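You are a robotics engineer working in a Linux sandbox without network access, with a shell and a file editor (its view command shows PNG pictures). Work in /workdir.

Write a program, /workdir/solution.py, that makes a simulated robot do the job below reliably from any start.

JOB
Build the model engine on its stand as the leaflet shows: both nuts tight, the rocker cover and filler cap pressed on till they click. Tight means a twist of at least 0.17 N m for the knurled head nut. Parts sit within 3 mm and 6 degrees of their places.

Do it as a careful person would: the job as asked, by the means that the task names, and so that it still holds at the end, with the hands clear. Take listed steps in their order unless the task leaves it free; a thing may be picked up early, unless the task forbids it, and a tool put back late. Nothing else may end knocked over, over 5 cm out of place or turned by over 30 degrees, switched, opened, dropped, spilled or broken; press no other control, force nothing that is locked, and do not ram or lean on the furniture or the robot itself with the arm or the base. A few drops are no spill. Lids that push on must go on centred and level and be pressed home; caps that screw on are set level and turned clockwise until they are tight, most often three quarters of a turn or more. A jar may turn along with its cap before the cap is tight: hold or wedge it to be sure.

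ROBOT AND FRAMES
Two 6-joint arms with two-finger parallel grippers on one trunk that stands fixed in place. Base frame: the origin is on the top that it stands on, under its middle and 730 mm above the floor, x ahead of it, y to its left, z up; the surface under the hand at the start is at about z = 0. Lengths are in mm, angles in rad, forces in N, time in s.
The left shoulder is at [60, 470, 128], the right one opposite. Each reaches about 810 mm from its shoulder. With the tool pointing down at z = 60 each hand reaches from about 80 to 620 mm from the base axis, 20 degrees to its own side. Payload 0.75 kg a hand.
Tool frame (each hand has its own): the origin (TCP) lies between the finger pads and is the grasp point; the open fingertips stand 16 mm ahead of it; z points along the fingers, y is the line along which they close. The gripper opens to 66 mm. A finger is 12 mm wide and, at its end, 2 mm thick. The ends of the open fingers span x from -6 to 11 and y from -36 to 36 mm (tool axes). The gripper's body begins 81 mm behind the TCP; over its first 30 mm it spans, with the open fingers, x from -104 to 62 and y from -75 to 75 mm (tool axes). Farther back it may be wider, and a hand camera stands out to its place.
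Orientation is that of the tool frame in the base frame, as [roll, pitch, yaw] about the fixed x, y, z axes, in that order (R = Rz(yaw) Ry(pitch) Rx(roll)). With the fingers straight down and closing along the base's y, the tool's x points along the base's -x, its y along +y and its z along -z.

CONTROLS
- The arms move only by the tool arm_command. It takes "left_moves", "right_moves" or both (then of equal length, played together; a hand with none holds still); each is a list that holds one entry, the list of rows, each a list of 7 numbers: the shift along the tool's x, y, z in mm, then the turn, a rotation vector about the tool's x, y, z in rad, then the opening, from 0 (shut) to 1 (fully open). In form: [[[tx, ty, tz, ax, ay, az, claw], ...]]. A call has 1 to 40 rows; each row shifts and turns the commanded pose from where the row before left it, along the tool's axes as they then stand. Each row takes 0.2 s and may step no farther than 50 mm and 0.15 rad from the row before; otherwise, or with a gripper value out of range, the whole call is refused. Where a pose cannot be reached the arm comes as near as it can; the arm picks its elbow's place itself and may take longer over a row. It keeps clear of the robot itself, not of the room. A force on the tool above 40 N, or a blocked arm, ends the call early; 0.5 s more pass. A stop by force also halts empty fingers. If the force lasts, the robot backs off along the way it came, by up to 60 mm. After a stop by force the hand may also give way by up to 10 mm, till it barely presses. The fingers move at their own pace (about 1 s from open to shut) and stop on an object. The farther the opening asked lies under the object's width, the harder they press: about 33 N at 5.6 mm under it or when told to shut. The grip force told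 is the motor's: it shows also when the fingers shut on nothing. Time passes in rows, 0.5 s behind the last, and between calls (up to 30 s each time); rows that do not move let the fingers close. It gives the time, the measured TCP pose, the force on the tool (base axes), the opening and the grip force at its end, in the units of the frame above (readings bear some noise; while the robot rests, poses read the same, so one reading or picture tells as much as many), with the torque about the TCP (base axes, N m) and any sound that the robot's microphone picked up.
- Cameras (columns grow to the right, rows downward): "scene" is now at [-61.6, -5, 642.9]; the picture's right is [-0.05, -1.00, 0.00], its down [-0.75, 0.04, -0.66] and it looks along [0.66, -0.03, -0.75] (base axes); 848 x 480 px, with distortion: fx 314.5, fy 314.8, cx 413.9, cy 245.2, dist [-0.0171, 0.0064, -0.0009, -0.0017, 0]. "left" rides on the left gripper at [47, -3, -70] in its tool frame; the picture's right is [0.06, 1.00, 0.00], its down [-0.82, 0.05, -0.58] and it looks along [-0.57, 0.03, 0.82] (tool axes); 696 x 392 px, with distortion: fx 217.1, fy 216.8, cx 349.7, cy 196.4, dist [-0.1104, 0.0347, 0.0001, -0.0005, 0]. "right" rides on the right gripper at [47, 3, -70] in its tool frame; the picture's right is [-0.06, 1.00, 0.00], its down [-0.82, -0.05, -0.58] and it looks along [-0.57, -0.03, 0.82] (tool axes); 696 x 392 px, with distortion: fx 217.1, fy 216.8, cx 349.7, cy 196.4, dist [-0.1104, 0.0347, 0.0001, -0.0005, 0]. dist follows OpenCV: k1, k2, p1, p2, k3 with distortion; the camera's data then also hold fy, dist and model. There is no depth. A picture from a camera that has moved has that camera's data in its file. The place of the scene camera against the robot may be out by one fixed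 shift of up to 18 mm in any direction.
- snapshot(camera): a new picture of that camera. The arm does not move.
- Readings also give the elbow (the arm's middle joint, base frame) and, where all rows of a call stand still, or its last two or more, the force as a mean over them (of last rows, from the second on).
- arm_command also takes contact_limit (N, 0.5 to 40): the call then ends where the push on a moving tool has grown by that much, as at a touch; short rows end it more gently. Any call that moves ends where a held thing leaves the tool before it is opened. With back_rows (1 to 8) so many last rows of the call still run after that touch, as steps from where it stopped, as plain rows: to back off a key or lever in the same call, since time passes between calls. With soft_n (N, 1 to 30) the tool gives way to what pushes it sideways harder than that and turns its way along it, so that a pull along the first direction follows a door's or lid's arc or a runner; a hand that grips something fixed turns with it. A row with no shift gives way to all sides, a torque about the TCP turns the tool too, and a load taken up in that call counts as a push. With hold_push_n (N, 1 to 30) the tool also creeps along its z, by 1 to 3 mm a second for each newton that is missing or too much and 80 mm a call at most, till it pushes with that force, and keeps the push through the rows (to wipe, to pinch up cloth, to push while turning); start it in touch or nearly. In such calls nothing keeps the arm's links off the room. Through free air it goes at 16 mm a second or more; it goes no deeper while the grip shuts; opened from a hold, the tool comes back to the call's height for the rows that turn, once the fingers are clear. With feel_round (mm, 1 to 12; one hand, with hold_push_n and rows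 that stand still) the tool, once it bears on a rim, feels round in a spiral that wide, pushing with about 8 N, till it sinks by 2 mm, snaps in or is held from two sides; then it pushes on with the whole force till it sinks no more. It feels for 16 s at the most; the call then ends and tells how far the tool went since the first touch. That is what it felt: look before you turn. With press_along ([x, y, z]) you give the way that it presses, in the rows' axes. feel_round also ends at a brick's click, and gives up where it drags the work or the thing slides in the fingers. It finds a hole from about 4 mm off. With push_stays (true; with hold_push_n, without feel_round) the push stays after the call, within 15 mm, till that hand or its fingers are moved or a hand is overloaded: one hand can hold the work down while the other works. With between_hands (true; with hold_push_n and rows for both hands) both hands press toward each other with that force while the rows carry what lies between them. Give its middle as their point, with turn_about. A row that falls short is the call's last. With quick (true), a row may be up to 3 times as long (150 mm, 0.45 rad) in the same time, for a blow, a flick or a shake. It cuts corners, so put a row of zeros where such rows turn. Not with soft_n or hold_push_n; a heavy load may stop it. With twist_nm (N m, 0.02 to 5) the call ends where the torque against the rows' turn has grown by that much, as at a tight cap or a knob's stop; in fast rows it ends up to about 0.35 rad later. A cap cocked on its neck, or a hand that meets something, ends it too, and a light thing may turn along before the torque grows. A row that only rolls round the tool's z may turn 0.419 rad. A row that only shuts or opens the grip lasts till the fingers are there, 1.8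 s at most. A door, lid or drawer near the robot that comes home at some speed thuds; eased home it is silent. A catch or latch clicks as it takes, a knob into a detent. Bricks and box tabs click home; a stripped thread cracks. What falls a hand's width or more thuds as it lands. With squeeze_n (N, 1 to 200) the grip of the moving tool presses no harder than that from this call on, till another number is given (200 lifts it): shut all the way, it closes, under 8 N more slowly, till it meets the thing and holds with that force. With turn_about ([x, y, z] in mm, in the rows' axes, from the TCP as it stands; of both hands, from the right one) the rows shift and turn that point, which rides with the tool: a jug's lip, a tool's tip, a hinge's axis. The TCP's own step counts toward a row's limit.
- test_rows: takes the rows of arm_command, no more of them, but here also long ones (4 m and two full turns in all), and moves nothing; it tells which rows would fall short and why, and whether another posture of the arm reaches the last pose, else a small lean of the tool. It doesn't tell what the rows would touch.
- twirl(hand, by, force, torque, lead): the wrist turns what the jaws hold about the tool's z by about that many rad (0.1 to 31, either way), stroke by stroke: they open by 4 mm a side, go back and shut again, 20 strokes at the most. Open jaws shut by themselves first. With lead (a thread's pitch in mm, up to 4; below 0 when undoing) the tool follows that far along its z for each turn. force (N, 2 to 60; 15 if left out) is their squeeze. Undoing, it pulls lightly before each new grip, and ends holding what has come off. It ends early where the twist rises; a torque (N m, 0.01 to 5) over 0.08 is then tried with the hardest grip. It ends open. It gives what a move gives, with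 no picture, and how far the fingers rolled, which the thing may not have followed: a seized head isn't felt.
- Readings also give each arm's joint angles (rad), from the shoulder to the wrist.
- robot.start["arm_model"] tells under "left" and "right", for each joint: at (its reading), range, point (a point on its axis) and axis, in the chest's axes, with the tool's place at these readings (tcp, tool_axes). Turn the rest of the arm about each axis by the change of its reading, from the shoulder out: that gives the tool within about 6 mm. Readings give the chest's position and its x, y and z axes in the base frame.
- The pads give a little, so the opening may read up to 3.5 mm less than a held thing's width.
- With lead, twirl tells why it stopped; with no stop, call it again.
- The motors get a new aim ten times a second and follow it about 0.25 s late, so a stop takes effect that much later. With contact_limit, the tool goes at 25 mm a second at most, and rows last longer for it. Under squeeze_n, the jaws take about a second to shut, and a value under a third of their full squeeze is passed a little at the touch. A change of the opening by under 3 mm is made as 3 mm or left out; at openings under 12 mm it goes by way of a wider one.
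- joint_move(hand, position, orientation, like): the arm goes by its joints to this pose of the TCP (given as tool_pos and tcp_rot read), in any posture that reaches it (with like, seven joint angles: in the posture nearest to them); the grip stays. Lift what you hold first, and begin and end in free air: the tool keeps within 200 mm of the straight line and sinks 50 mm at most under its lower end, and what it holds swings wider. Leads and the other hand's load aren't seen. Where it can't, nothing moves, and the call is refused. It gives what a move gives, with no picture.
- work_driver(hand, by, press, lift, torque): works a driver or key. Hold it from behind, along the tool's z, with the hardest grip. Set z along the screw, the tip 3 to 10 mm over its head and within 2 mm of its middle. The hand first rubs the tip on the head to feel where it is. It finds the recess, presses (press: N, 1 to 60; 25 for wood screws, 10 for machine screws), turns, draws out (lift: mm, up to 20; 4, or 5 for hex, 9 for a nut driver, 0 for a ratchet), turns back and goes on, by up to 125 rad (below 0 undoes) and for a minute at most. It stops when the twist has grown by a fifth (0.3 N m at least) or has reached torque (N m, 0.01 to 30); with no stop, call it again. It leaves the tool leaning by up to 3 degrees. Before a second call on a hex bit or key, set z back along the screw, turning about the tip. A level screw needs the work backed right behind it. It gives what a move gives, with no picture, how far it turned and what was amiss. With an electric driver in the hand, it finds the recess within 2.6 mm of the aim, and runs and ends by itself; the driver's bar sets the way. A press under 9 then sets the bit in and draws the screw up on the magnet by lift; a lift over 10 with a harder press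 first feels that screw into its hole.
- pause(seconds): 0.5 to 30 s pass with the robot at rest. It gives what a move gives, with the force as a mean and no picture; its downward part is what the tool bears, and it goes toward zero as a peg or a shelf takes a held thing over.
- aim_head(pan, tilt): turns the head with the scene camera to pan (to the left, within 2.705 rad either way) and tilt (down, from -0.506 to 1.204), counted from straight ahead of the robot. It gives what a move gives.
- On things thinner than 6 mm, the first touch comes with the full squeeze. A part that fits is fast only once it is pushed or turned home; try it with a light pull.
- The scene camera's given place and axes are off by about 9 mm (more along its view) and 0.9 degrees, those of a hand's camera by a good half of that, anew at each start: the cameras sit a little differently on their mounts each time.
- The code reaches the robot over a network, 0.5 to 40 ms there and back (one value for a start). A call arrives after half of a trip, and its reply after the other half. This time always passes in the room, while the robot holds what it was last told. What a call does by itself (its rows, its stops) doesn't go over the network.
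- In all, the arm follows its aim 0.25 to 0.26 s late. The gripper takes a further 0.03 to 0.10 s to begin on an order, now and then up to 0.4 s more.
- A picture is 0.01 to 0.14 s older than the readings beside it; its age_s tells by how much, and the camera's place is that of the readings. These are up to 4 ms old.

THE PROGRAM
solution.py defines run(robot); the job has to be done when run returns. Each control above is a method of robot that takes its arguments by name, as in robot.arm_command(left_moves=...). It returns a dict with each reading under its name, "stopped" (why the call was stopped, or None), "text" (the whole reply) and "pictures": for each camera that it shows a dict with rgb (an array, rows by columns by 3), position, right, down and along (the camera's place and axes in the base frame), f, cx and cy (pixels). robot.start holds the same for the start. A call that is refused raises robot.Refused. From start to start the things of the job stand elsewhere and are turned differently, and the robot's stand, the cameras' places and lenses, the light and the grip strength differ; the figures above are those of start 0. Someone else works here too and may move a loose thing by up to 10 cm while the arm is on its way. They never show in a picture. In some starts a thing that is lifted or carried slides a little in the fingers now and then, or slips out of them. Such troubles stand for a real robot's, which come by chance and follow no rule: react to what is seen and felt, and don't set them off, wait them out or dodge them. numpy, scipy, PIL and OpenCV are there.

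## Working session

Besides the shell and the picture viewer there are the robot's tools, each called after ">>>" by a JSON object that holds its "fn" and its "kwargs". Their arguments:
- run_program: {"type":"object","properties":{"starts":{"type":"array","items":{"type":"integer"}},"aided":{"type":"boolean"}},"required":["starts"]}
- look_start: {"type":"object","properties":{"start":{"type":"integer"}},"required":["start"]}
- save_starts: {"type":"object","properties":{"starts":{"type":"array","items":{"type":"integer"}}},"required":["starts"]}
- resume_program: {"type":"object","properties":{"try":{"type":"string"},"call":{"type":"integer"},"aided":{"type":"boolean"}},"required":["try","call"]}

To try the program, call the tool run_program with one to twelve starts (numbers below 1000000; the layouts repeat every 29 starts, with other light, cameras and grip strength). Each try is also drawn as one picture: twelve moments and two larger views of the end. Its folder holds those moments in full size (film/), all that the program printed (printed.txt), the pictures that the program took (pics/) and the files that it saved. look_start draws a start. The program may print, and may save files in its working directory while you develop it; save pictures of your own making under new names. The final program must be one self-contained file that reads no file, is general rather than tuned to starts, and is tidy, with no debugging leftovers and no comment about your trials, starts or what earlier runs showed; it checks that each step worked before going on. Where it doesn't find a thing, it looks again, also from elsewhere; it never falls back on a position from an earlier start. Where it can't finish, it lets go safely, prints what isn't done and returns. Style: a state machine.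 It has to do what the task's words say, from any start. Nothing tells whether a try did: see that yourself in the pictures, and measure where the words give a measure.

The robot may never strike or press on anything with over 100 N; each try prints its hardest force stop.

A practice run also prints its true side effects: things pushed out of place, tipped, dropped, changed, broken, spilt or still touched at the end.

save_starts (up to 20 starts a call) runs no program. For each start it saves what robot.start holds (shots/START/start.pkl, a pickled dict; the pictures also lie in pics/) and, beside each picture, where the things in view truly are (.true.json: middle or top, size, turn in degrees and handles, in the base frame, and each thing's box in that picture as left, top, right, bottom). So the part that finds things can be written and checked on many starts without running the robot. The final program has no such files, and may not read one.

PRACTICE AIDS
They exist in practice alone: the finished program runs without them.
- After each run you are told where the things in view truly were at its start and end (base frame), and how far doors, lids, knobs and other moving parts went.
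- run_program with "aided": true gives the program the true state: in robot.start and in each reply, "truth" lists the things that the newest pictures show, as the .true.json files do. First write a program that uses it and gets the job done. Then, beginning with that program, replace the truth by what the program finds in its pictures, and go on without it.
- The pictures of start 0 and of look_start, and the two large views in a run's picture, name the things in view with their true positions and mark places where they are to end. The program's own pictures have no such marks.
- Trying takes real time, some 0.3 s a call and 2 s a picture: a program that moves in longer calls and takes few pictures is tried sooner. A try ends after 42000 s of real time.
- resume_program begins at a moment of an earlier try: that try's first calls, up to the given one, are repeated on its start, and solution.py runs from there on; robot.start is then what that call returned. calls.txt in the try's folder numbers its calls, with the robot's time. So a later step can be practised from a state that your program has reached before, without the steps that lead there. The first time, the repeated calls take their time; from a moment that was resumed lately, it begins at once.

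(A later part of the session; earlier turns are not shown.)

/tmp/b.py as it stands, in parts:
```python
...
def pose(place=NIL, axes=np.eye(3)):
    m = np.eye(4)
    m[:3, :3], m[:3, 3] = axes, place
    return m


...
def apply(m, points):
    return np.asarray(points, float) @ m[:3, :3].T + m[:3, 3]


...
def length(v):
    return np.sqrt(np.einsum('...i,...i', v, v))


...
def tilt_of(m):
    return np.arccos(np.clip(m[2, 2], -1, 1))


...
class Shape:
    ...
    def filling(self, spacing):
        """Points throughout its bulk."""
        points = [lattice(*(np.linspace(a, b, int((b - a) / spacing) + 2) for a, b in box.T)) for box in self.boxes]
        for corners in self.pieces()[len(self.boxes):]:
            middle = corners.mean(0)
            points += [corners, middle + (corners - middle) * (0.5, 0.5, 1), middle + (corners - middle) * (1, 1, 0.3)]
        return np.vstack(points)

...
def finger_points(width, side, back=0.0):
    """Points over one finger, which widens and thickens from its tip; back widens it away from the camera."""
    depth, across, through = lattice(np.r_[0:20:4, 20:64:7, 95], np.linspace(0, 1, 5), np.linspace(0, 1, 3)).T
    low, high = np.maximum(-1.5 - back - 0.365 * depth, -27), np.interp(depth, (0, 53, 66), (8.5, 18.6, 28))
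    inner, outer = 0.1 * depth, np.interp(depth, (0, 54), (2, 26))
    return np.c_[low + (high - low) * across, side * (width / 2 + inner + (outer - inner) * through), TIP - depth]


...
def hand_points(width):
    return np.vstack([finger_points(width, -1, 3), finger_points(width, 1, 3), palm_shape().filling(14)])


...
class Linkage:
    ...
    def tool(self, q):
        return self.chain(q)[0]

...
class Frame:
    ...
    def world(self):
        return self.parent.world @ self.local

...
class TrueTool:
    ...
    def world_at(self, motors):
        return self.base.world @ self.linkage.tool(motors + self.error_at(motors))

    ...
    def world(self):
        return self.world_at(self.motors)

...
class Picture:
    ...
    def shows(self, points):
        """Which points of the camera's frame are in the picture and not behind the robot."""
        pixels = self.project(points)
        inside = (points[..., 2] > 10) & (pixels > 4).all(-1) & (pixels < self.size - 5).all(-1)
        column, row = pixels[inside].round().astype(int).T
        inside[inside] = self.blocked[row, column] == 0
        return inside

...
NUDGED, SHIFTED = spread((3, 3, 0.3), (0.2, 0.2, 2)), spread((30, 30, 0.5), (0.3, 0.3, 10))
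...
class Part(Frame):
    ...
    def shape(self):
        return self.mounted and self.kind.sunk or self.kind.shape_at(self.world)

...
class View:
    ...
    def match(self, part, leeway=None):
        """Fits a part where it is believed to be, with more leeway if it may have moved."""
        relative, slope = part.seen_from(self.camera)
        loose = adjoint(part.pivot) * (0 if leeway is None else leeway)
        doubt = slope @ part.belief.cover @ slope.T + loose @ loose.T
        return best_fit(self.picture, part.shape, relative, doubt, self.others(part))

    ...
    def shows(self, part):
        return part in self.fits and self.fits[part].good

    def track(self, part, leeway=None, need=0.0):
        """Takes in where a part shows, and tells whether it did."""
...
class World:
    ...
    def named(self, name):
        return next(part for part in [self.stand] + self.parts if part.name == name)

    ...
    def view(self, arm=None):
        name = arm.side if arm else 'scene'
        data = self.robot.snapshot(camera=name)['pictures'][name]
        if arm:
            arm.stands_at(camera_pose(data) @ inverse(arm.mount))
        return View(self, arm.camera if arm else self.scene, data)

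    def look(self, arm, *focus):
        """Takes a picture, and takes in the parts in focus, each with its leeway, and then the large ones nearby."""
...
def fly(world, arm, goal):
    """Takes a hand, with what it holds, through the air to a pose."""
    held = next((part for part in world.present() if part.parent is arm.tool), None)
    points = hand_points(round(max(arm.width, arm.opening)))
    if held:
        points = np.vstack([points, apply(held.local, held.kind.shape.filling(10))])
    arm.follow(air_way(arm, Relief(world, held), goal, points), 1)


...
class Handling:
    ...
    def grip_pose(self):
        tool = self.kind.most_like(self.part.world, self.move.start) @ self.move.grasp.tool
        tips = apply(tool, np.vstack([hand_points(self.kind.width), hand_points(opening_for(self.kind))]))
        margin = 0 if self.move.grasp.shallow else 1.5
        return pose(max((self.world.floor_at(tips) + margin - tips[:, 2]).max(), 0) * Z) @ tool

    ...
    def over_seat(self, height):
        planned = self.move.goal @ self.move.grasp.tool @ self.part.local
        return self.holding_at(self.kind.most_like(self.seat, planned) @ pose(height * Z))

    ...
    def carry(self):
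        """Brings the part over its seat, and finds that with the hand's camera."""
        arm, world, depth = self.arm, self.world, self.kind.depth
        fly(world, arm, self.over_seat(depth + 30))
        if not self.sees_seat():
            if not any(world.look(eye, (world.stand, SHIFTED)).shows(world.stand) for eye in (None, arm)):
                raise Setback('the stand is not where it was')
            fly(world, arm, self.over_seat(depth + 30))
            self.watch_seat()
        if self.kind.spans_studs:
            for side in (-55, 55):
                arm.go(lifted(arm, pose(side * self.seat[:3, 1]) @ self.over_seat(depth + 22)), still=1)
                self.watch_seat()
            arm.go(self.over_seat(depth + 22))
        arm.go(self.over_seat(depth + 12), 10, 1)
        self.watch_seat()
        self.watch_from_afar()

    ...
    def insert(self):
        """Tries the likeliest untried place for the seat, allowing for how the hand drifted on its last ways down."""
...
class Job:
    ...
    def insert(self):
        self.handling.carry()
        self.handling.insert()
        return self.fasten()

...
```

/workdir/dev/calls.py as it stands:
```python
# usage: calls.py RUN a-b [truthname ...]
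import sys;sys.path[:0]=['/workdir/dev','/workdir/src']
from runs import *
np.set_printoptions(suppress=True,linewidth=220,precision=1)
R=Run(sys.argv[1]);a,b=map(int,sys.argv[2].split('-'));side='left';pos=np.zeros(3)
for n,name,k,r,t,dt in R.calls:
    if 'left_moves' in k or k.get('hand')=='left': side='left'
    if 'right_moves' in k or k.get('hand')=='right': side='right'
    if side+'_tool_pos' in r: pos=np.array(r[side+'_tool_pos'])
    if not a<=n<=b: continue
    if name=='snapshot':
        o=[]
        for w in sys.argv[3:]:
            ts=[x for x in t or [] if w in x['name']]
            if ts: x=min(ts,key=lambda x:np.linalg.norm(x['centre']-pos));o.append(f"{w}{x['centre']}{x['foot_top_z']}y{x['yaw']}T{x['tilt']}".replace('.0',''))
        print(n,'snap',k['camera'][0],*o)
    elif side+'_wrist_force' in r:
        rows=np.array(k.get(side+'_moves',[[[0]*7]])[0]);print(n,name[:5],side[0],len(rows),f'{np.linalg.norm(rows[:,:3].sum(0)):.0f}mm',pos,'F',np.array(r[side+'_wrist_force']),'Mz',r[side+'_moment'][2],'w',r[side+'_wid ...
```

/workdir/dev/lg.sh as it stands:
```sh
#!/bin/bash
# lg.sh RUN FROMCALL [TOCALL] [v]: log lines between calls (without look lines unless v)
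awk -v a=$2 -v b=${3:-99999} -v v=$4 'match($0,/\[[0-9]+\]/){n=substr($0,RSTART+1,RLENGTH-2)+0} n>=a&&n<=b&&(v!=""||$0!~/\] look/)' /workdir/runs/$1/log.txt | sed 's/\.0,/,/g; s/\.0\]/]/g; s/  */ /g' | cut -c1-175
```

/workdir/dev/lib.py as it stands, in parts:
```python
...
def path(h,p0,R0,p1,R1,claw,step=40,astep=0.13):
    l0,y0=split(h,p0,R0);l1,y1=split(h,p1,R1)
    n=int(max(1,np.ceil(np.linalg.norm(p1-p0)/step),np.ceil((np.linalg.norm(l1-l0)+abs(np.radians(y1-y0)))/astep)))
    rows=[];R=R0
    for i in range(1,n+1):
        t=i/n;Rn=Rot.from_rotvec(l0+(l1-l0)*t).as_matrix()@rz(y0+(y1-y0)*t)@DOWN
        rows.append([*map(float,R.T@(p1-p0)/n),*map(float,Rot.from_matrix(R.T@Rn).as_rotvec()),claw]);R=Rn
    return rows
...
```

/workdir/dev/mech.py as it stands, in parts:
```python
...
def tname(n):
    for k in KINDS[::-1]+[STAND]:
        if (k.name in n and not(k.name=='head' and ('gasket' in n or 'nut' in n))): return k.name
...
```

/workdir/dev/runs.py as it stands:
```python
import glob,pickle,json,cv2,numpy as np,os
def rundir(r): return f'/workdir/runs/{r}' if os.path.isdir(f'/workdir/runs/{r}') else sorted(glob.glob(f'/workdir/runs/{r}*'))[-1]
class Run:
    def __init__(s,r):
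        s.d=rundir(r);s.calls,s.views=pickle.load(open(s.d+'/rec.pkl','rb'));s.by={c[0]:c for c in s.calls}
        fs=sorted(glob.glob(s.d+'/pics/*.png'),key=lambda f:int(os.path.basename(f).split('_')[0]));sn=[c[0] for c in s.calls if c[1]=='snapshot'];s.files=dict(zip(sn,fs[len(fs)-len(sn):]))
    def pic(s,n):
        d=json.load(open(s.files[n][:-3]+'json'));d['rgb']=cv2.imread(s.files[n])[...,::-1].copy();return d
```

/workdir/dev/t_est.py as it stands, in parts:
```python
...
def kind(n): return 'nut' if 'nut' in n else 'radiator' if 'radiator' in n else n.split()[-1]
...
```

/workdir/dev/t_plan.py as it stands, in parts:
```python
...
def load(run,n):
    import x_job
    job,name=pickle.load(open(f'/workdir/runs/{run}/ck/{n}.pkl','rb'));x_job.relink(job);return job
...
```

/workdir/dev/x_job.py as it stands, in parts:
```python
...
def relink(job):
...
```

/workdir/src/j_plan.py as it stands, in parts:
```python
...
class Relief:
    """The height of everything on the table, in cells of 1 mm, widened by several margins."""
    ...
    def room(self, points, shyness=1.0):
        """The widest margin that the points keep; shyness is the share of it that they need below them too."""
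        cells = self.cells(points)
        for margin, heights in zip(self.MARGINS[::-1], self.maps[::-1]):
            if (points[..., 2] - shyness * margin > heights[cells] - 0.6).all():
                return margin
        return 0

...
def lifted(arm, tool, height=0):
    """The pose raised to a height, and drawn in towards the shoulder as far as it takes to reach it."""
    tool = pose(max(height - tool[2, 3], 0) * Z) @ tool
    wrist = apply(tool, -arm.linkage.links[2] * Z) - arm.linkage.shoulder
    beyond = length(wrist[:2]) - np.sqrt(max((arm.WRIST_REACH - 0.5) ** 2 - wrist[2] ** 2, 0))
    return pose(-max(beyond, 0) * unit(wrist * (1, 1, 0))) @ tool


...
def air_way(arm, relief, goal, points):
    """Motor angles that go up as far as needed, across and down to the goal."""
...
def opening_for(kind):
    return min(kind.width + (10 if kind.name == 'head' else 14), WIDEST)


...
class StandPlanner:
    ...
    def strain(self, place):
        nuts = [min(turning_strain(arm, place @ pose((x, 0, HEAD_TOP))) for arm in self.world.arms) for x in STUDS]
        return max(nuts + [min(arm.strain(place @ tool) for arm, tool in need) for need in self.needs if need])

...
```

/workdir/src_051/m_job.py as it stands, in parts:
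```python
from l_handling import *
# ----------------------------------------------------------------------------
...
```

```bash
cd /workdir && dev/brief.sh 053_start329 | cut -c1-400; dev/lg.sh 053_start329 60 230 | cut -c1-220 | head -60
```

```text
++++++ SEARCH[27,t57]i+i+i+i+i+i+i+i+ii+iiii+
[64] adiator l4.3 [10,10]  DRAG[75,t142]
[79] adiator l2.8 [40,40] aa end 0.5 [-0. -1.4] 0.5 |0.95
[178]  filter l4.4 [0,0]  SET_DOWN[189,t194]
[212]  filter r3.5 [0,0]  !!the arm fell short RECOVER[225,t223] SET_DOWN[229,t226]
[253]  filter r3.5 [0,0]  !!the arm fell short RECOVER[265,t249] SET_DOWN[269,t252]
[293]  filter r3.5 [0,0]  !!the arm fell short RECOVER[306,t277] SET_DOWN[310,t281]
[333]  filter r3.5 [0,0]  !!the arm fell short RECOVER[345,t303]
STOPPED BY TEST
Given up (the arm fell short). Not done: oil filter, block, piston, piston, piston, piston, gasket, head, nut, nut, rocker cover, filler cap, exhaust stack, air cleaner
END 345 302.8 539 34
 sight [('piston', 90, 0.15), ('piston', 90, 0.13), ('piston', 180, 0.12), ('piston', 90, 0.08)]
 inspect [555.9 285.4 14. ]
 sight [('piston', 0, 0.8), ('piston', 180, 0.35)]
 ADOPT piston 0.80 True me [545.7 285.6 12. ] z0.0 y-0.0 T0.0 | true [541, 286, 12] [0, 24] y-168.0 T0
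== [64] t=124 real=170 CHOOSE radiator 
== [64] t=124 real=175 PICK radiator me [408.9 -30.5 38.8] z8.8 y95.5 T0.0 | true [405, -30, 70] [9, 130] y95.0 T0
 move stand left cost 4.3 mounts False lean [10, 10] goal [388.9 -17.3 8.8] T0
 take [ 0.8 0.8 -0.6] [-5.9 7.9 -1. ]
== [75] t=142 real=198 DRAG radiator me [408.9 -30.6 38.8] z8.8 y95.6 T0.1 | true [405, -30, 70] [9, 130] y95.0 T0
 drag F3 20 [-6.4 -3.1 0.6] [ 11.2 -10.4 -1.3]
== [79] t=147 real=214 CHOOSE radiator me [395.9 -23.4 38.7] z8.7 y96.6 T0.2 | true [392, -23, 70] [9, 130] y97.0 T0
== [79] t=147 real=215 PICK radiator me [456.1 282.4 54.4] z9.4 y89.9 T0.2 | true [452, 283, 54] [9, 99] y-90.0 T0
 move radiator left cost 2.8 mounts True lean [40, 40] goal [ 406.1 -111.8 25.1] T0
 take [0.5 0.7 0.3] [ 1.1 -0.2 2. ]
== [90] t=162 real=237 INSERT radiator me [455.8 283.2 88.8] z43.8 y90.2 T0.9 | true [452, 284, 88] [43, 133] y-90.0 T0
 align [0. 0. 0.] [ 2.7 1.3 -0. ] 0.4 3.6
 align [0. 0. 0.] [ 0.3 0.5 -0. ] 0.2 3.7
 sink 9.7 F0 -> 4.4 [-0.3 -0.1 0. ] [-0.5 0.1 0.6] 0.4
 sink 9.4 F0 -> 0.5 [ 0.1 -0.8 0. ] [-1.1 1.9 4.7] 0.4
 sink 5.5 F0 -> 0.5 [ 0.2 -0.8 0. ] [-1.4 4.2 5.2] 0.5
 sink 5.5 F2.5 -> 0.4 [ 0.2 -1. 0. ] [ 2.9 -2.7 8. ] 0.3
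 sink 5.4 F5.0 -> 0.5 [ 0.3 -1.4 0. ] [-4.4 6.6 9.4] 0.4
 end 0.5 [-0. -1.4 0. ] 0.5
== [106] t=179 real=279 CHECK radiator me [ 406.7 -111.8 69.9] z24.9 y96.6 T0.1 | true [402, -111, 70] [25, 115] y-84.0 T0
 share 0.95
 seated True [-0.2 -0. 0. 0.1 -0.3 -0.2]
 seated True [-0.2 -0. 0. 0.1 -0.3 -0.2]
== [108] t=181 real=285 CHOOSE oil filter 
== [178] t=181 real=295 PICK oil filter me [318.7 266. 26.1] z9.1 y0.9 T0.0 | true [315, 267, 26] [9, 43] y-76.0 T0
 move oil filter left cost 4.4 mounts False lean [0, 0] goal [266.2 12. 8.9] T0
 take [ 0.2 -0.5 0.7] [-0.1 -1.6 1.3]
== [189] t=194 real=316 SET_DOWN oil filter me [317.1 266.5 60.6] z43.6 y1.1 T0.3 | true [313, 267, 61] [44, 78] y-76.0 T0
 sink 4.0 F0 -> -0.4 [-178.3 75.3 0.3] [ 0.2 -0.8 6.7] 0.2
 sink 3.0 F0 -> -0.4 [-178.3 75.2 0.3] [ 0.7 -0.9 12.3] 0.1
 sink 3.0 F2.5 -> -0.4 [-178.2 75.1 0.3] [-1.1 1.7 13.8] 0.1
== [198] t=205 real=338 CHOOSE oil filter me [264.7 12.5 25.9] z8.9 y-14.9 T0.0 | true [260, 14, 26] [9, 43] y-92.0 T0
== [212] t=205 real=341 PICK oil filter me [264.7 12.5 25.9] z8.9 y-14.9 T0.0 | true [260, 14, 26] [9, 43] y-92.0 T0
 move oil filter right cost 3.5 mounts True lean [0, 0] goal [443.4 -62.6 24.8] T0
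 take [-0.6 -0.5 -1.2] [-0.1 -1.6 0.9]
== [224] t=220 real=360 INSERT oil filter me [266.7 15.7 60.7] z43.7 y-14.5 T1.3 | true [260, 14, 60] [43, 77] y-91.0 T0
Setback: the arm fell short
== [225] t=223 real=367 RECOVER oil filter me [436.2 -59. 102.8] z85.8 y-37.8 T0.9 | true [260, 14, 60] [43, 77] y-91.0 T0
== [229] t=226 real=382 SET_DOWN oil filter me [435.8 -59.5 115.1] z98.1 y-37.9 T0.7 | true [260, 14, 60] [43, 77] y-91.0 T0
```

View /workdir/runs/053_start329/film.png

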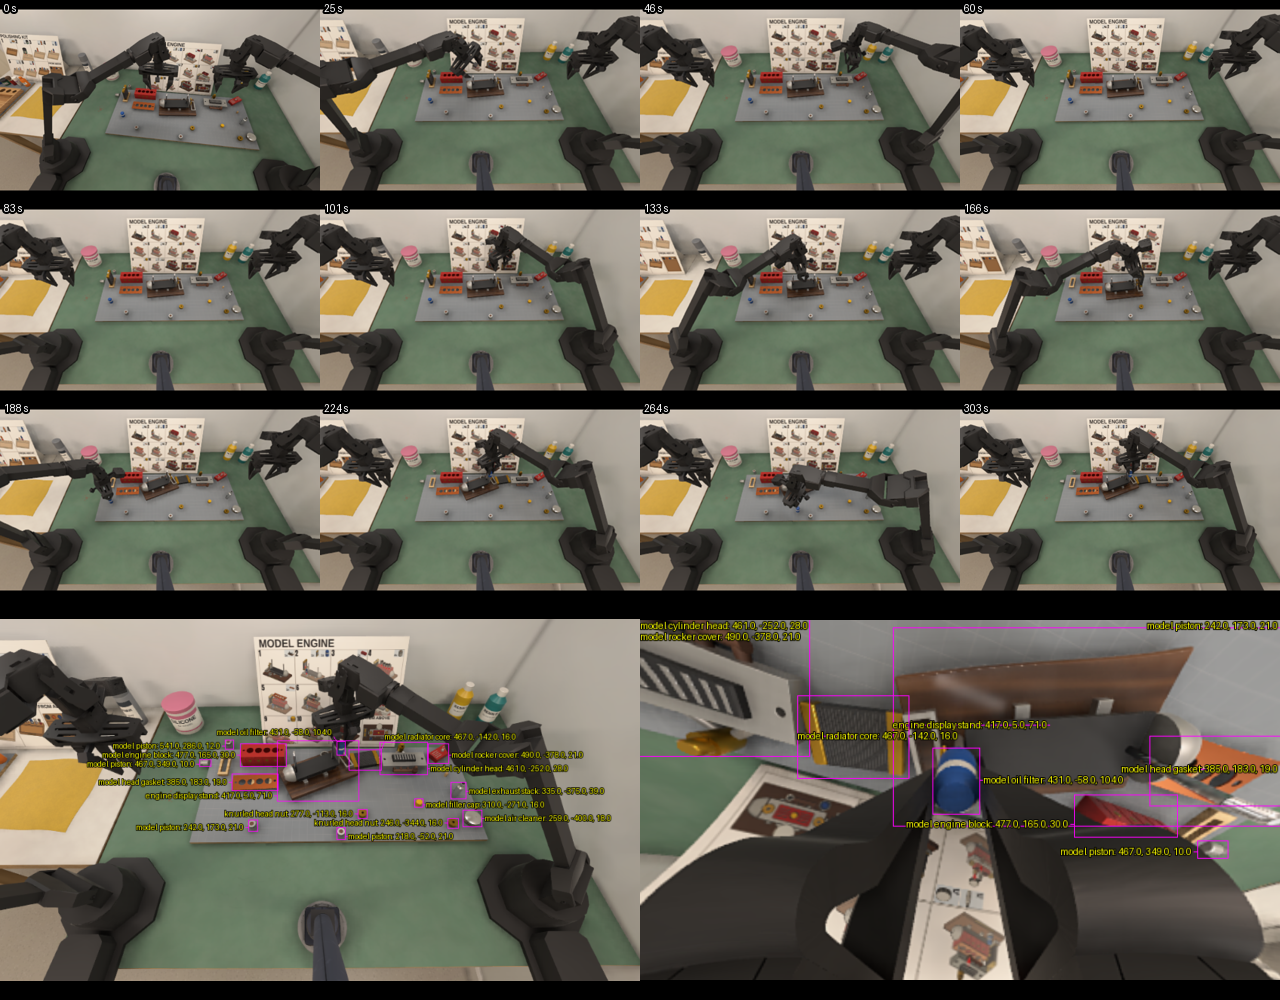

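```bash
cd /workdir && python3 dev/calls.py 053_start329 222-232 filter stand radiator; ls runs/053_start329/ck | tr '\n' ' '; cat > /tmp/g.py <<'E'
import sys,pickle;sys.path[:0]=['/workdir/dev','/workdir/src']
import harness,x_job
from x_job import *
from runs import *
job,name=pickle.load(open('/workdir/runs/053_start329/ck/224.pkl','rb'));relink(job)
h=job.handling;arm=h.arm;w=h.world
goal=h.over_seat(h.kind.depth+30);print(goal.round(2),arm.strain(goal));print((h.move.goal@h.move.grasp.tool).round(2))
pts=np.vstack([hand_points(round(max(arm.width,arm.opening))),apply(h.part.local,h.kind.shape.filling(10))]);rel=Relief(w,h.part)
way=air_way(arm,rel,goal,pts)
np.set_printoptions(precision=2)
for q in way:
    t=arm.tool.world_at(q);print(q,t[:3,3].round(),rel.room(apply(t,pts)),round(180-tilt_of(t)/DEG),round(length(apply(arm.linkage.tool(q),-arm.linkage.links[2]*Z)-arm.linkage.shoulder)))
R=Run('053_start329');r=R.by[225][3];print(r['text'][:1500])
E
python3 /tmp/g.py
```

```text
222 snap r filter[260, 14, 26][9, 43]y-92T0 stand[415, 4, 70][9, 130]y114T0 radiator[466, -142, 16][9, 23]y-173T90
223 arm_c r 6 45mm [263.3  10.8  74.8] F [ 0.4 -0.1 -2.5] Mz -0.03 w 18.5  
224 snap r filter[260, 14, 60][43, 77]y-91T0 stand[415, 4, 70][9, 130]y114T0 radiator[466, -142, 16][9, 23]y-173T90
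225 arm_c r 11 197mm [433.4 -60.7 118.1] F [-1.9  0.   7.9] Mz 0.09 w 18.5  
226 pause r 1 0mm [433.2 -60.9 118.2] F [-4.3 -4.4 10.9] Mz 0.14 w 18.5  
228 joint r 1 0mm [432.5 -60.9 117.9] F [-4.3 -4.8 -1.8] Mz -0.06 w 18.5  
229 arm_c r 3 9mm [433.1 -61.  130.4] F [-4.5 -5.2 -1.9] Mz 0.04 w 18.5  
230 arm_c r 9 202mm [263.1  10.3  62.8] F [0.3 1.2 1.2] Mz -0.03 w 18.5  
231 snap r filter[260, 14, 48][31, 65]y-92T1 stand[415, 4, 70][9, 130]y114T0 radiator[466, -142, 16][9, 23]y-173T90
232 arm_c r 5 18mm [261.9   8.   45.7] F [0.3 0.6 1.6] Mz 0.05 w 18.5  
106.pkl 108.pkl 178.pkl 189.pkl 198.pkl 212.pkl 224.pkl 225.pkl 229.pkl 238.pkl 253.pkl 264.pkl 265.pkl 269.pkl 27.pkl 278.pkl 293.pkl 305.pkl 306.pkl 310.pkl 319.pkl 333.pkl 344.pkl 345.pkl 4.pkl 64.pkl 75.pkl 79.pkl 90.pkl [[ -0.8  -0.6  -0.  444.3]
 [ -0.6   0.8  -0.  -62.1]
 [  0.    0.   -1.  101.1]
 [  0.    0.    0.    1. ]] 0.4870079149188723
[[ -0.8  -0.6  -0.  445.4]
 [ -0.6   0.8  -0.  -61. ]
 [  0.    0.   -1.   61.3]
 [  0.    0.    0.    1. ]]
[ 1.18  0.85  0.85 -0.02  1.46  0.17] [267.  16.  95.] 14 1 552
[ 1.18  0.84  0.76 -0.02  1.56  0.17] [267.  16. 126.] 14 1 562
[ 1.14  0.87  0.66 -0.02  1.64  0.18] [288.  12. 142.] 14 1 573
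[ 1.07  0.92  0.57 -0.02  1.68  0.19] [324.   2. 142.] 14 0 581
[ 1.    0.97  0.48 -0.02  1.73  0.2 ] [359. -11. 143.] 14 0 588
[ 0.93  1.02  0.39 -0.02  1.77  0.21] [392. -28. 142.] 14 0 594
[ 0.87  1.06  0.3  -0.02  1.82  0.23] [424. -47. 142.] 14 0 599
[ 0.82  1.07  0.33 -0.01  1.78  0.23] [444. -62. 129.] 14 1 597
[ 0.82  1.05  0.45 -0.01  1.69  0.23] [444. -62. 107.] 14 1 591
[ 0.82  1.05  0.48 -0.01  1.67  0.23] [444. -62. 101.] 7 1 589
clock: 222.9
left_tool_pos: [267.4, 384.0, 229.2]
left_tcp_rot: [3.108, 0.0, -3.14]
left_wrist_force: [2.8, -1.7, 0.8]
left_moment: [-0.05, -0.03, -0.06]
left_width: 34.3
left_finger_force: 0.1
left_joint angles: [0.419, -0.436, 0.0, 1.993, -0.03, 1.599, 0.421]
left_elbow: [-5.7, 500.0, 425.0]
right_tool_pos: [433.4, -60.7, 118.1]
right_tcp_rot: [-3.128, -0.017, -2.542]
right_wrist_force: [-1.9, 0.0, 7.9]
right_moment: [0.15, -0.02, 0.09]
right_width: 18.5
right_finger_force: 32.7
right_joint angles: [0.834, 0.817, 0.0, 0.66, -0.009, 1.686, 0.232]
right_elbow: [234.1, -278.0, 290.1]
right joints allow a turn about the tool's z of: [2.793, -3.142]
chest position: [-0.1, 0.0, 128.0]
chest axes: [[1.0, 0.0, 0.0001], [0.0, 1.0, 0.0], [-0.0001, 0.0, 1.0]]
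head pan, tilt: [0.002, 1.002]
```

```bash
cd /workdir && python3 dev/calls.py 053_start329 104-222 stand radiator gasket | cut -c1-200; grep -n "look" runs/053_start329/log.txt | sed -n '/\[108\]/,/\[231\]/p' | cut -c1-150
```

```text
104 arm_c l 3 19mm [ 401.6 -106.3  109.1] F [-4.4  6.6  9.4] Mz 0.04 w 54.9  
105 snap l stand[392, -23, 70][9, 130]y97T0 radiator[402, -111, 70][25, 115]y-84T0 gasket[392, 165, 19][18, 20]y-90T0
106 arm_c l 2 34mm [ 401.1 -106.3  108.8] F [ 1.  -1.1 -1.3] Mz 0.03 w 63.7  
107 arm_c l 7 36mm [ 402.3 -106.8  152.6] F [-5.4  8.7 -1.9] Mz -0.02 w 63.7  
108 snap l stand[392, -23, 70][9, 130]y97T0 radiator[402, -111, 70][25, 115]y-84T0 gasket[392, 165, 19][18, 20]y-90T0
179 arm_c l 13 382mm [319.4 266.3  99.9] F [ 3.4 -3.5 -0.1] Mz -0.02 w 33.8  
180 snap l stand[415, 4, 70][9, 130]y114T0 radiator[466, -142, 16][9, 23]y30T90 gasket[385, 183, 19][18, 20]y-87T0
181 arm_c l 3 36mm [318.6 267.3  69.8] F [ 0.9 -1.2  2.1] Mz -0.03 w 33.8  
182 snap l stand[415, 4, 70][9, 130]y114T0 radiator[466, -142, 16][9, 23]y30T90 gasket[385, 183, 19][18, 20]y-87T0
183 arm_c l 4 18mm [317.9 267.7  52.9] F [ 0.4 -0.4  1.4] Mz 0.01 w 33.8  
184 snap l stand[415, 4, 70][9, 130]y114T0 radiator[466, -142, 16][9, 23]y30T90 gasket[385, 183, 19][18, 20]y-87T0
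185 arm_c l 4 8mm [317.6 266.9  45.2] F [-0.1 -1.6  1.3] Mz 0.02 w 33.8  
186 arm_c l 2 6mm [317.5 267.4  44.8] F [-1.1 -0.1 -0.8] Mz -0.03 w 18.2  
187 snap l stand[415, 4, 70][9, 130]y114T0 radiator[466, -142, 16][9, 23]y-167T90 gasket[385, 183, 19][18, 20]y-87T0
188 arm_c l 6 40mm [316.2 267.7  79.1] F [-0.3  0.1 -2.8] Mz 0.04 w 18.2  
189 snap l stand[415, 4, 70][9, 130]y114T0 radiator[466, -142, 16][9, 23]y-173T90 gasket[385, 183, 19][18, 20]y-87T0
190 arm_c l 12 265mm [265.1  13.3  65.4] F [ 0.1 -1.2  1.7] Mz 0.0 w 18.2  
191 snap l stand[415, 4, 70][9, 130]y114T0 radiator[466, -142, 16][9, 23]y-173T90 gasket[385, 183, 19][18, 20]y-87T0
192 arm_c l 5 17mm [265.   13.1  48.2] F [ 0.3 -1.9  2. ] Mz -0.05 w 18.2  
193 arm_c l 3 7mm [264.5  13.5  44.1] F [ 0.2 -0.8  6.7] Mz 0.0 w 18.2  
194 arm_c l 2 3mm [264.5  13.4  44.1] F [ 0.7 -0.9 12.3] Mz 0.01 w 18.2  
195 arm_c l 2 4mm [264.6  13.3  44.1] F [-1.1  1.7 13.8] Mz -0.01 w 18.2  
196 arm_c l 2 16mm [264.8  12.9  44.1] F [ 0.3 -0.8  0.2] Mz 0.01 w 34.3  
197 arm_c l 7 54mm [264.4  12.9  87.6] F [-0.2 -0.1 -2.4] Mz 0.04 w 34.3  
198 snap l stand[415, 4, 70][9, 130]y114T0 radiator[466, -142, 16][9, 23]y-173T90 gasket[385, 183, 19][18, 20]y-87T0
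213 arm_c l 15 420mm [267.5 383.8 229.3] F [ 3.4 -1.5  1.4] Mz -0.05 w 34.3  
214 arm_c r 15 475mm [265.7  10.4  91.2] F [-2.2 -6.9 -0.5] Mz -0.02 w 34.1  
215 snap r stand[415, 4, 70][9, 130]y114T0 radiator[466, -142, 16][9, 23]y-173T90 gasket[385, 183, 19][18, 20]y-87T0
216 arm_c r 3 29mm [265.7  11.2  66.1] F [0.2 0.2 0.9] Mz -0.03 w 34.1  
217 snap r stand[415, 4, 70][9, 130]y114T0 radiator[466, -142, 16][9, 23]y-173T90 gasket[385, 183, 19][18, 20]y-87T0
218 arm_c r 4 17mm [266.2  11.9  50.7] F [1.4 0.9 1.7] Mz 0.01 w 34.1  
219 snap r stand[415, 4, 70][9, 130]y114T0 radiator[466, -142, 16][9, 23]y-173T90 gasket[385, 183, 19][18, 20]y-87T0
220 arm_c r 4 8mm [264.   10.6  41. ] F [-0.1 -1.6  0.9] Mz 0.0 w 34.1  
221 arm_c r 2 9mm [263.4   9.9  41. ] F [-1.2 -1.7  0.9] Mz -0.03 w 18.5  
222 snap r stand[415, 4, 70][9, 130]y114T0 radiator[466, -142, 16][9, 23]y-173T90 gasket[385, 183, 19][18, 20]y-87T0
109:  [108] look l stand:34,0.78,0.3 diator:62,0.95,1.1 head:210,0.69,0.4
116:  [180] look l filter:67,0.71,0.2 block:116,0.85,0.5 gasket:195,0.10,0.1!
117:  [182] look l filter:67,0.74,0.5 block:119,0.87,0.8 gasket:198,0.12,0.0!
118:  [184] look l filter:70,0.76,0.7 block:121,0.83,1.2 gasket:196,0.14,0.0!
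120:  [187] look l filter:38,0.86,0.5 block:67,0.83,0.5 gasket:149,0.16,0.2!
121:  [189] look l filter:37,0.89,0.2 block:60,0.89,0.5 gasket:147,0.15,0.5!
123:  [191] look l filter:37,0.88,0.4 stand:76,0.07,0.2! gasket:24,0.08,1.0!
127:  [198] look l filter:71,0.72,0.3 stand:101,0.07,0.6! gasket:46,0.11,0.7!
131:  [215] look r filter:67,0.71,0.4 stand:99,0.10,0.5! gasket:207,0.15,1.0!
132:  [217] look r filter:69,0.75,0.4 stand:60,0.09,0.8! gasket:203,0.17,1.2!
133:  [219] look r filter:70,0.74,0.2 stand:54,0.10,1.1! gasket:204,0.15,0.8!
135:  [222] look r filter:35,0.92,0.7 stand:40,0.12,1.6! gasket:160,0.55,2.6
136:  [224] look r filter:35,0.91,0.3 stand:55,0.07,0.3! gasket:152,0.59,2.8
141:  [231] look r filter:35,0.93,0.3 stand:51,0.11,1.6! gasket:154,0.60,2.4
```

```bash
cd /workdir && cat > /tmp/g.py <<'E'
import sys,pickle;sys.path[:0]=['/workdir/dev','/workdir/src']
import harness,x_job
from x_job import *
from runs import *
job,name=pickle.load(open('/workdir/runs/053_start329/ck/178.pkl','rb'));relink(job)
h=job.handling;arm=h.arm;w=h.world
arm.opening, planned = opening_for(h.kind), h.grip_pose()
goal=lifted(arm, pose((18 + 35) * Z) @ planned)
print(arm.tool.world.round(2),arm.width,arm.opening)
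pts=hand_points(round(max(arm.width,arm.opening)));rel=Relief(w,None)
way=air_way(arm,rel,goal,pts)
np.set_printoptions(precision=2)
for q in [arm.motors]+list(way):
    t=arm.tool.world_at(q);print(q,t[:3,3].round(),apply(t,TIP*Z).round(),rel.room(apply(t,pts)),rel.room(apply(t,hand_points(34))),round(180-tilt_of(t)/DEG),round(length(apply(arm.linkage.tool(q),-arm.linkage.links[2]*Z)-arm.linkage.shoulder)))
R=Run('053_start329');r=R.by[179];print(np.array(r[2]['left_moves'][0]));print(r[3]['text'][-400:])
print(w.named('radiator').world.round(1))
E
python3 /tmp/g.py
```

```text
[[  -0.1    1.     0.1  406.1]
 [   0.8    0.1   -0.6 -107.5]
 [  -0.7    0.    -0.8  157.9]
 [   0.     0.     0.     1. ]] 63.7 34
[-0.94  1.02  0.49 -0.36  1.06  0.61] [ 406. -108.  158.] [ 407. -118.  145.] 14 14 40 588
[-0.93  0.97  0.56 -0.34  1.06  0.6 ] [410. -92. 156.] [ 411. -102.  143.] 14 14 38 582
[-0.9   0.89  0.69 -0.3   1.07  0.57] [414. -59. 152.] [415. -68. 138.] 14 3 34 570
[-0.87  0.8   0.85 -0.26  1.08  0.54] [415. -20. 147.] [416. -28. 133.] 14 14 29 552
[-0.85  0.71  0.99 -0.21  1.09  0.51] [411.  19. 142.] [413.  12. 127.] 14 7 25 533
[-0.82  0.63  1.12 -0.17  1.1   0.48] [405.  58. 136.] [406.  52. 121.] 7 0 21 513
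[-0.79  0.55  1.25 -0.14  1.1   0.46] [395.  96. 131.] [397.  91. 115.] 14 14 17 491
[-0.77  0.47  1.38 -0.1   1.11  0.43] [383. 133. 125.] [385. 129. 108.] 14 14 13 467
[-0.74  0.4   1.5  -0.06  1.12  0.41] [369. 169. 118.] [370. 166. 102.] 14 14 10 443
[-0.72  0.33  1.62 -0.03  1.13  0.38] [353. 204. 111.] [353. 203.  95.] 14 14 6 418
[-0.7   0.26  1.73  0.    1.13  0.36] [335. 239. 104.] [335. 238.  88.] 14 14 3 392
[-0.69  0.21  1.8   0.02  1.14  0.35] [323. 258. 100.] [323. 258.  83.] 14 14 1 377
[-0.68  0.2   1.82  0.03  1.14  0.34] [320. 264.  99.] [320. 264.  82.] 14 14 0 372
[[  6.95   5.97 -21.16  -0.02   0.02  -0.02   0.52]
 [ 27.98   8.71 -15.39  -0.02   0.07  -0.04   0.52]
 [ 35.37   8.15 -16.14  -0.02   0.08  -0.05   0.52]
 [ 36.94   6.34 -13.13  -0.02   0.08  -0.05   0.52]
 [ 38.11   4.92 -10.08  -0.02   0.07  -0.04   0.52]
 [ 38.92   3.74  -7.04  -0.02   0.07  -0.04   0.52]
 [ 39.42   2.74  -4.06  -0.01   0.07  -0.04   0.52]
 [ 39.67   1.85  -1.14  -0.01   0.07  -0.04   0.52]
 [ 39.68   1.02   1.68  -0.01   0.06  -0.03   0.52]
 [ 39.48   0.24   4.42  -0.01   0.06  -0.03   0.52]
 [ 22.81  -0.08   4.09  -0.01   0.04  -0.02   0.52]
 [  6.47  -0.03   1.41  -0.     0.01  -0.01   0.52]
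 [  0.     0.     0.     0.     0.     0.     0.52]]
wrist_force: [1.9, 1.8, 1.4]
right_moment: [0.04, -0.09, 0.04]
right_width: 66.0
right_finger_force: 0.0
right_joint angles: [0.3, -0.372, 0.0, 1.941, -0.017, 1.583, 0.346]
right_elbow: [9.0, -486.0, 428.9]
left joints allow a turn about the tool's z of: [2.618, -3.316]
chest position: [-0.1, 0.0, 128.0]
chest axes: [[1.0, 0.0, 0.0], [0.0, 1.0, 0.0], [0.0, 0.0, 1.0]]
head pan, tilt: [0.002, 1.002]
[[  -0.1   -1.     0.   406.6]
 [   1.    -0.1   -0.  -112.3]
 [   0.     0.     1.    25. ]
 [   0.     0.     0.     1. ]]
```

```bash
cd /workdir && grep -n "def finger_points" -B2 -A14 src/c_kit.py; cat > /tmp/e.py <<'E'
import sys;sys.path.insert(0,'/workdir/dev');from sub import *
sub('j_plan','''    """Takes a hand, with what it holds, through the air to a pose."""
''','''    """Takes a hand, with what it holds, through the air to a pose; nothing may pass between its fingers."""
''')
sub('j_plan','''    points = hand_points(round(max(arm.width, arm.opening)))
''','''    width = round(max(arm.width, arm.opening))
    between = [finger_points(share * width, side, 3) for share, side in product((0.2, 0.6), (-1, 1))]
    points = np.vstack([hand_points(width), *between])
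''')
sub('l_handling','''        arm, world, depth = self.arm, self.world, self.kind.depth
        fly(world, arm, self.over_seat(depth + 30))
''','''        arm, world, depth = self.arm, self.world, self.kind.depth
        if not (view := world.look(None)).shows(world.stand):
            view.track(world.stand, SHIFTED, 0.55)
        fly(world, arm, self.over_seat(depth + 30))
''')
E
python3 /tmp/e.py; python3 dev/build.py final /tmp/b.py
cat > dev/bumps.py <<'E'
# bumps.py RUNPREFIX: things that moved between pictures while they were not being handled
import sys;sys.path[:0]=['/workdir/dev','/workdir/src']
from runs import *
from mech import tname
import re
for d in sorted(sum((glob.glob(f'/workdir/runs/{p}*') for p in sys.argv[1:]),[])):
    R=Run(os.path.basename(d));st=[(int(m[1]),m[2],m[3]) for l in open(d+'/log.txt') if (m:=re.match(r'== \[(\d+)\] \S+ \S+ (\w+) ?(.*?)( me .*)? ?$',l))]
    last={};out=[];ln=0
    for n,name,k,r,t,dt in R.calls:
        if name!='snapshot' or not t: continue
        s=[x for x in st if x[0]<n][-1]
        cur={}
        for x in t: cur.setdefault(tname(x['name']) or x['name'],[]).append(np.array(x['centre'],float))
        for nm,ps in cur.items():
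            if nm in('piston','nut'):
                old=last.setdefault(nm,[])
                for p in ps:
                    dd=min([np.linalg.norm(p-o) for o in old],default=999)
                    if 2.5<dd<35 and nm!=s[2] and p[2]<40: out.append(f'{nm}{dd:.0f}@{n}{s[1][:4]}:{s[2][-6:]}')
                    if dd>2.5: old.append(p)
            elif len(ps)==1:
                if nm in last:
                    dd=np.linalg.norm(ps[0]-last[nm][0]);onstand=nm!='stand' and ps[0][2]>40 and 'stand' in last and np.linalg.norm((ps[0]-last['stand'][0])[:2])<110
                    if dd>(3.5 if nm=='stand' else 2.5) and nm!=s[2] and not onstand and not(nm=='stand' and s[1]=='DRAG'): out.append(f'{nm}{dd:.0f}@{last[nm][1]}-{n}{s[1][:4]}:{s[2][-6:]}')
                last[nm]=(ps[0],n)
    print(os.path.basename(d),' '.join(out)[:300])
E
python3 dev/bumps.py 042 050 051 053
```

```text
310-
311-
312:def finger_points(width, side, back=0.0):
313-    """Points over one finger, which widens and thickens from its tip; back widens it away from the camera."""
314-    depth, across, through = lattice(np.r_[0:20:4, 20:64:7, 95], np.linspace(0, 1, 5), np.linspace(0, 1, 3)).T
315-    low, high = np.maximum(-1.5 - back - 0.365 * depth, -27), np.interp(depth, (0, 53, 66), (8.5, 18.6, 28))
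316-    inner, outer = 0.1 * depth, np.interp(depth, (0, 54), (2, 26))
317-    return np.c_[low + (high - low) * across, side * (width / 2 + inner + (outer - inner) * through), TIP - depth]
318-
319-
320-def palm_shape():
321-    """The gripper behind its fingers: rail, camera, bracket and wrist."""
322-    s = Shape()
323-    s.box(-38, 30, -77, 77, -102, -78)
324-    s.box(30, 62, -13, 13, -90, -66)
325-    s.box(-106, -38, -24, 24, -138, -95)
326-    s.box(-36, 36, -36, 36, -225, -102)
lines 2855 unused [] long []
042_start148 radiator10@194-196SEAR:filter piston8@198SEAR:filter radiator47@196-198SEAR:filter gasket94@234-244SEAR:block
042_start152 gasket44@336-346SEAR:block radiator14@524-526SEAR:piston radiator4@544-546SEAR:piston gasket3@804-819PICK:head engine leaflet4@20-831INSE:head radiator10@1264-1281SEAR:nut engine leaflet9@1264-1283SEAR:nut radiator15@1500-1515PICK: cover engine leaflet3@1500-1515PICK: cover
042_start153 gasket5@78-88SEAR:diator gasket3@542-545INSE:block radiator5@567-569INSE:block gasket5@706-708INSE:block radiator5@706-708INSE:block stand4@708-710INSE:block stand15@710-712INSE:block stand12@834-837INSE:block radiator5@834-837INSE:block stand6@927-930INSE:block
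042_start158 piston3@321INSE:block radiator4@524-527PICK:piston radiator4@1405-1415SEAR:gasket rocker cover4@1524-1533SEAR:nut gasket7@2071-2076INSE:nut radiator9@2071-2076INSE:nut stand4@2540-2546INSE: stack stand4@2546-2549CHEC: stack gasket3@2546-2549CHEC: stack
042_start159 radiator23@794-796PICK:gasket radiator235@796-804RECO:gasket
042_start160 air cleaner30@163-166SEAR:filter oil filter34@176-178PICK:block gasket3@178-188SEAR:block oil filter293@178-188SEAR:block gasket3@197-199PICK:block
042_start163 gasket4@97-107SEAR:diator radiator68@194-196SEAR:filter radiator17@893-895PICK:gasket radiator60@895-905SEAR:gasket nut4@970SEAR:head
042_start165 gasket4@98-108SEAR:diator piston35@238SEAR:filter radiator5@300-302PICK:block radiator3@302-306PICK:block radiator17@472-474SEAR:piston radiator28@474-476SEAR:piston piston12@961SEAR:gasket
042_start167 gasket3@77-85RECO:diator radiator3@557-560PICK:piston radiator21@881-883PICK:gasket piston12@893SEAR:gasket radiator61@883-893SEAR:gasket piston3@907PICK:gasket piston4@924PICK:head radiator9@907-924PICK:head exhaust stack47@1031-1040SEAR:nut rocker cover3@1497-1508PICK: stack
042_start168 radiator4@981-997PICK:gasket gasket3@1001-1018PICK:head radiator8@1001-1018PICK:head
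042_start170 gasket104@80-88RECO:diator gasket13@534-544SEAR:block radiator58@534-544SEAR:block
042_start171 gasket14@82-90RECO:diator radiator5@725-735SEAR:gasket gasket8@1751-1768SEAR:nut radiator5@1751-1768SEAR:nut
050_start202 
050_start206 
050_start210 
050_start211 
050_start231 
050_start235 filler cap63@46-50SEAR:diator filler cap19@50-53SEAR:diator
050_start239 
050_start240 
050_start245 
050_start260 
050_start263 piston21@161SET_:diator oil filter3@805-812SCRE:nut oil filter3@812-820SCRE:nut stand5@820-833SCRE:nut oil filter6@820-833SCRE:nut stand5@833-841SCRE:nut oil filter5@833-841SCRE:nut stand4@841-850SCRE:nut oil filter4@841-850SCRE:nut stand5@850-858SCRE:nut oil filter6@850-858SCRE:nut stand4@858-870TI
050_start266 head78@48-50SEAR:diator
051_start301 
051_start303 
051_start306 
051_start310 
051_start311 
051_start318 
051_start321 piston20@155SET_:diator
051_start322 oil filter58@29-31SEAR:diator
051_start324 
051_start326 
051_start347 
051_start350 piston15@141PICK:diator piston20@206SET_:diator oil filter3@804-811SCRE:nut
053_start304 piston3@33SEAR:diator
053_start305 
053_start308 
053_start312 
053_start313 
053_start315 
053_start316 
053_start317 
053_start323 
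053_start327 
053_start329 stand35@108-180PICK:filter gasket19@108-180PICK:filter radiator89@108-180PICK:filter
053_start330 
```

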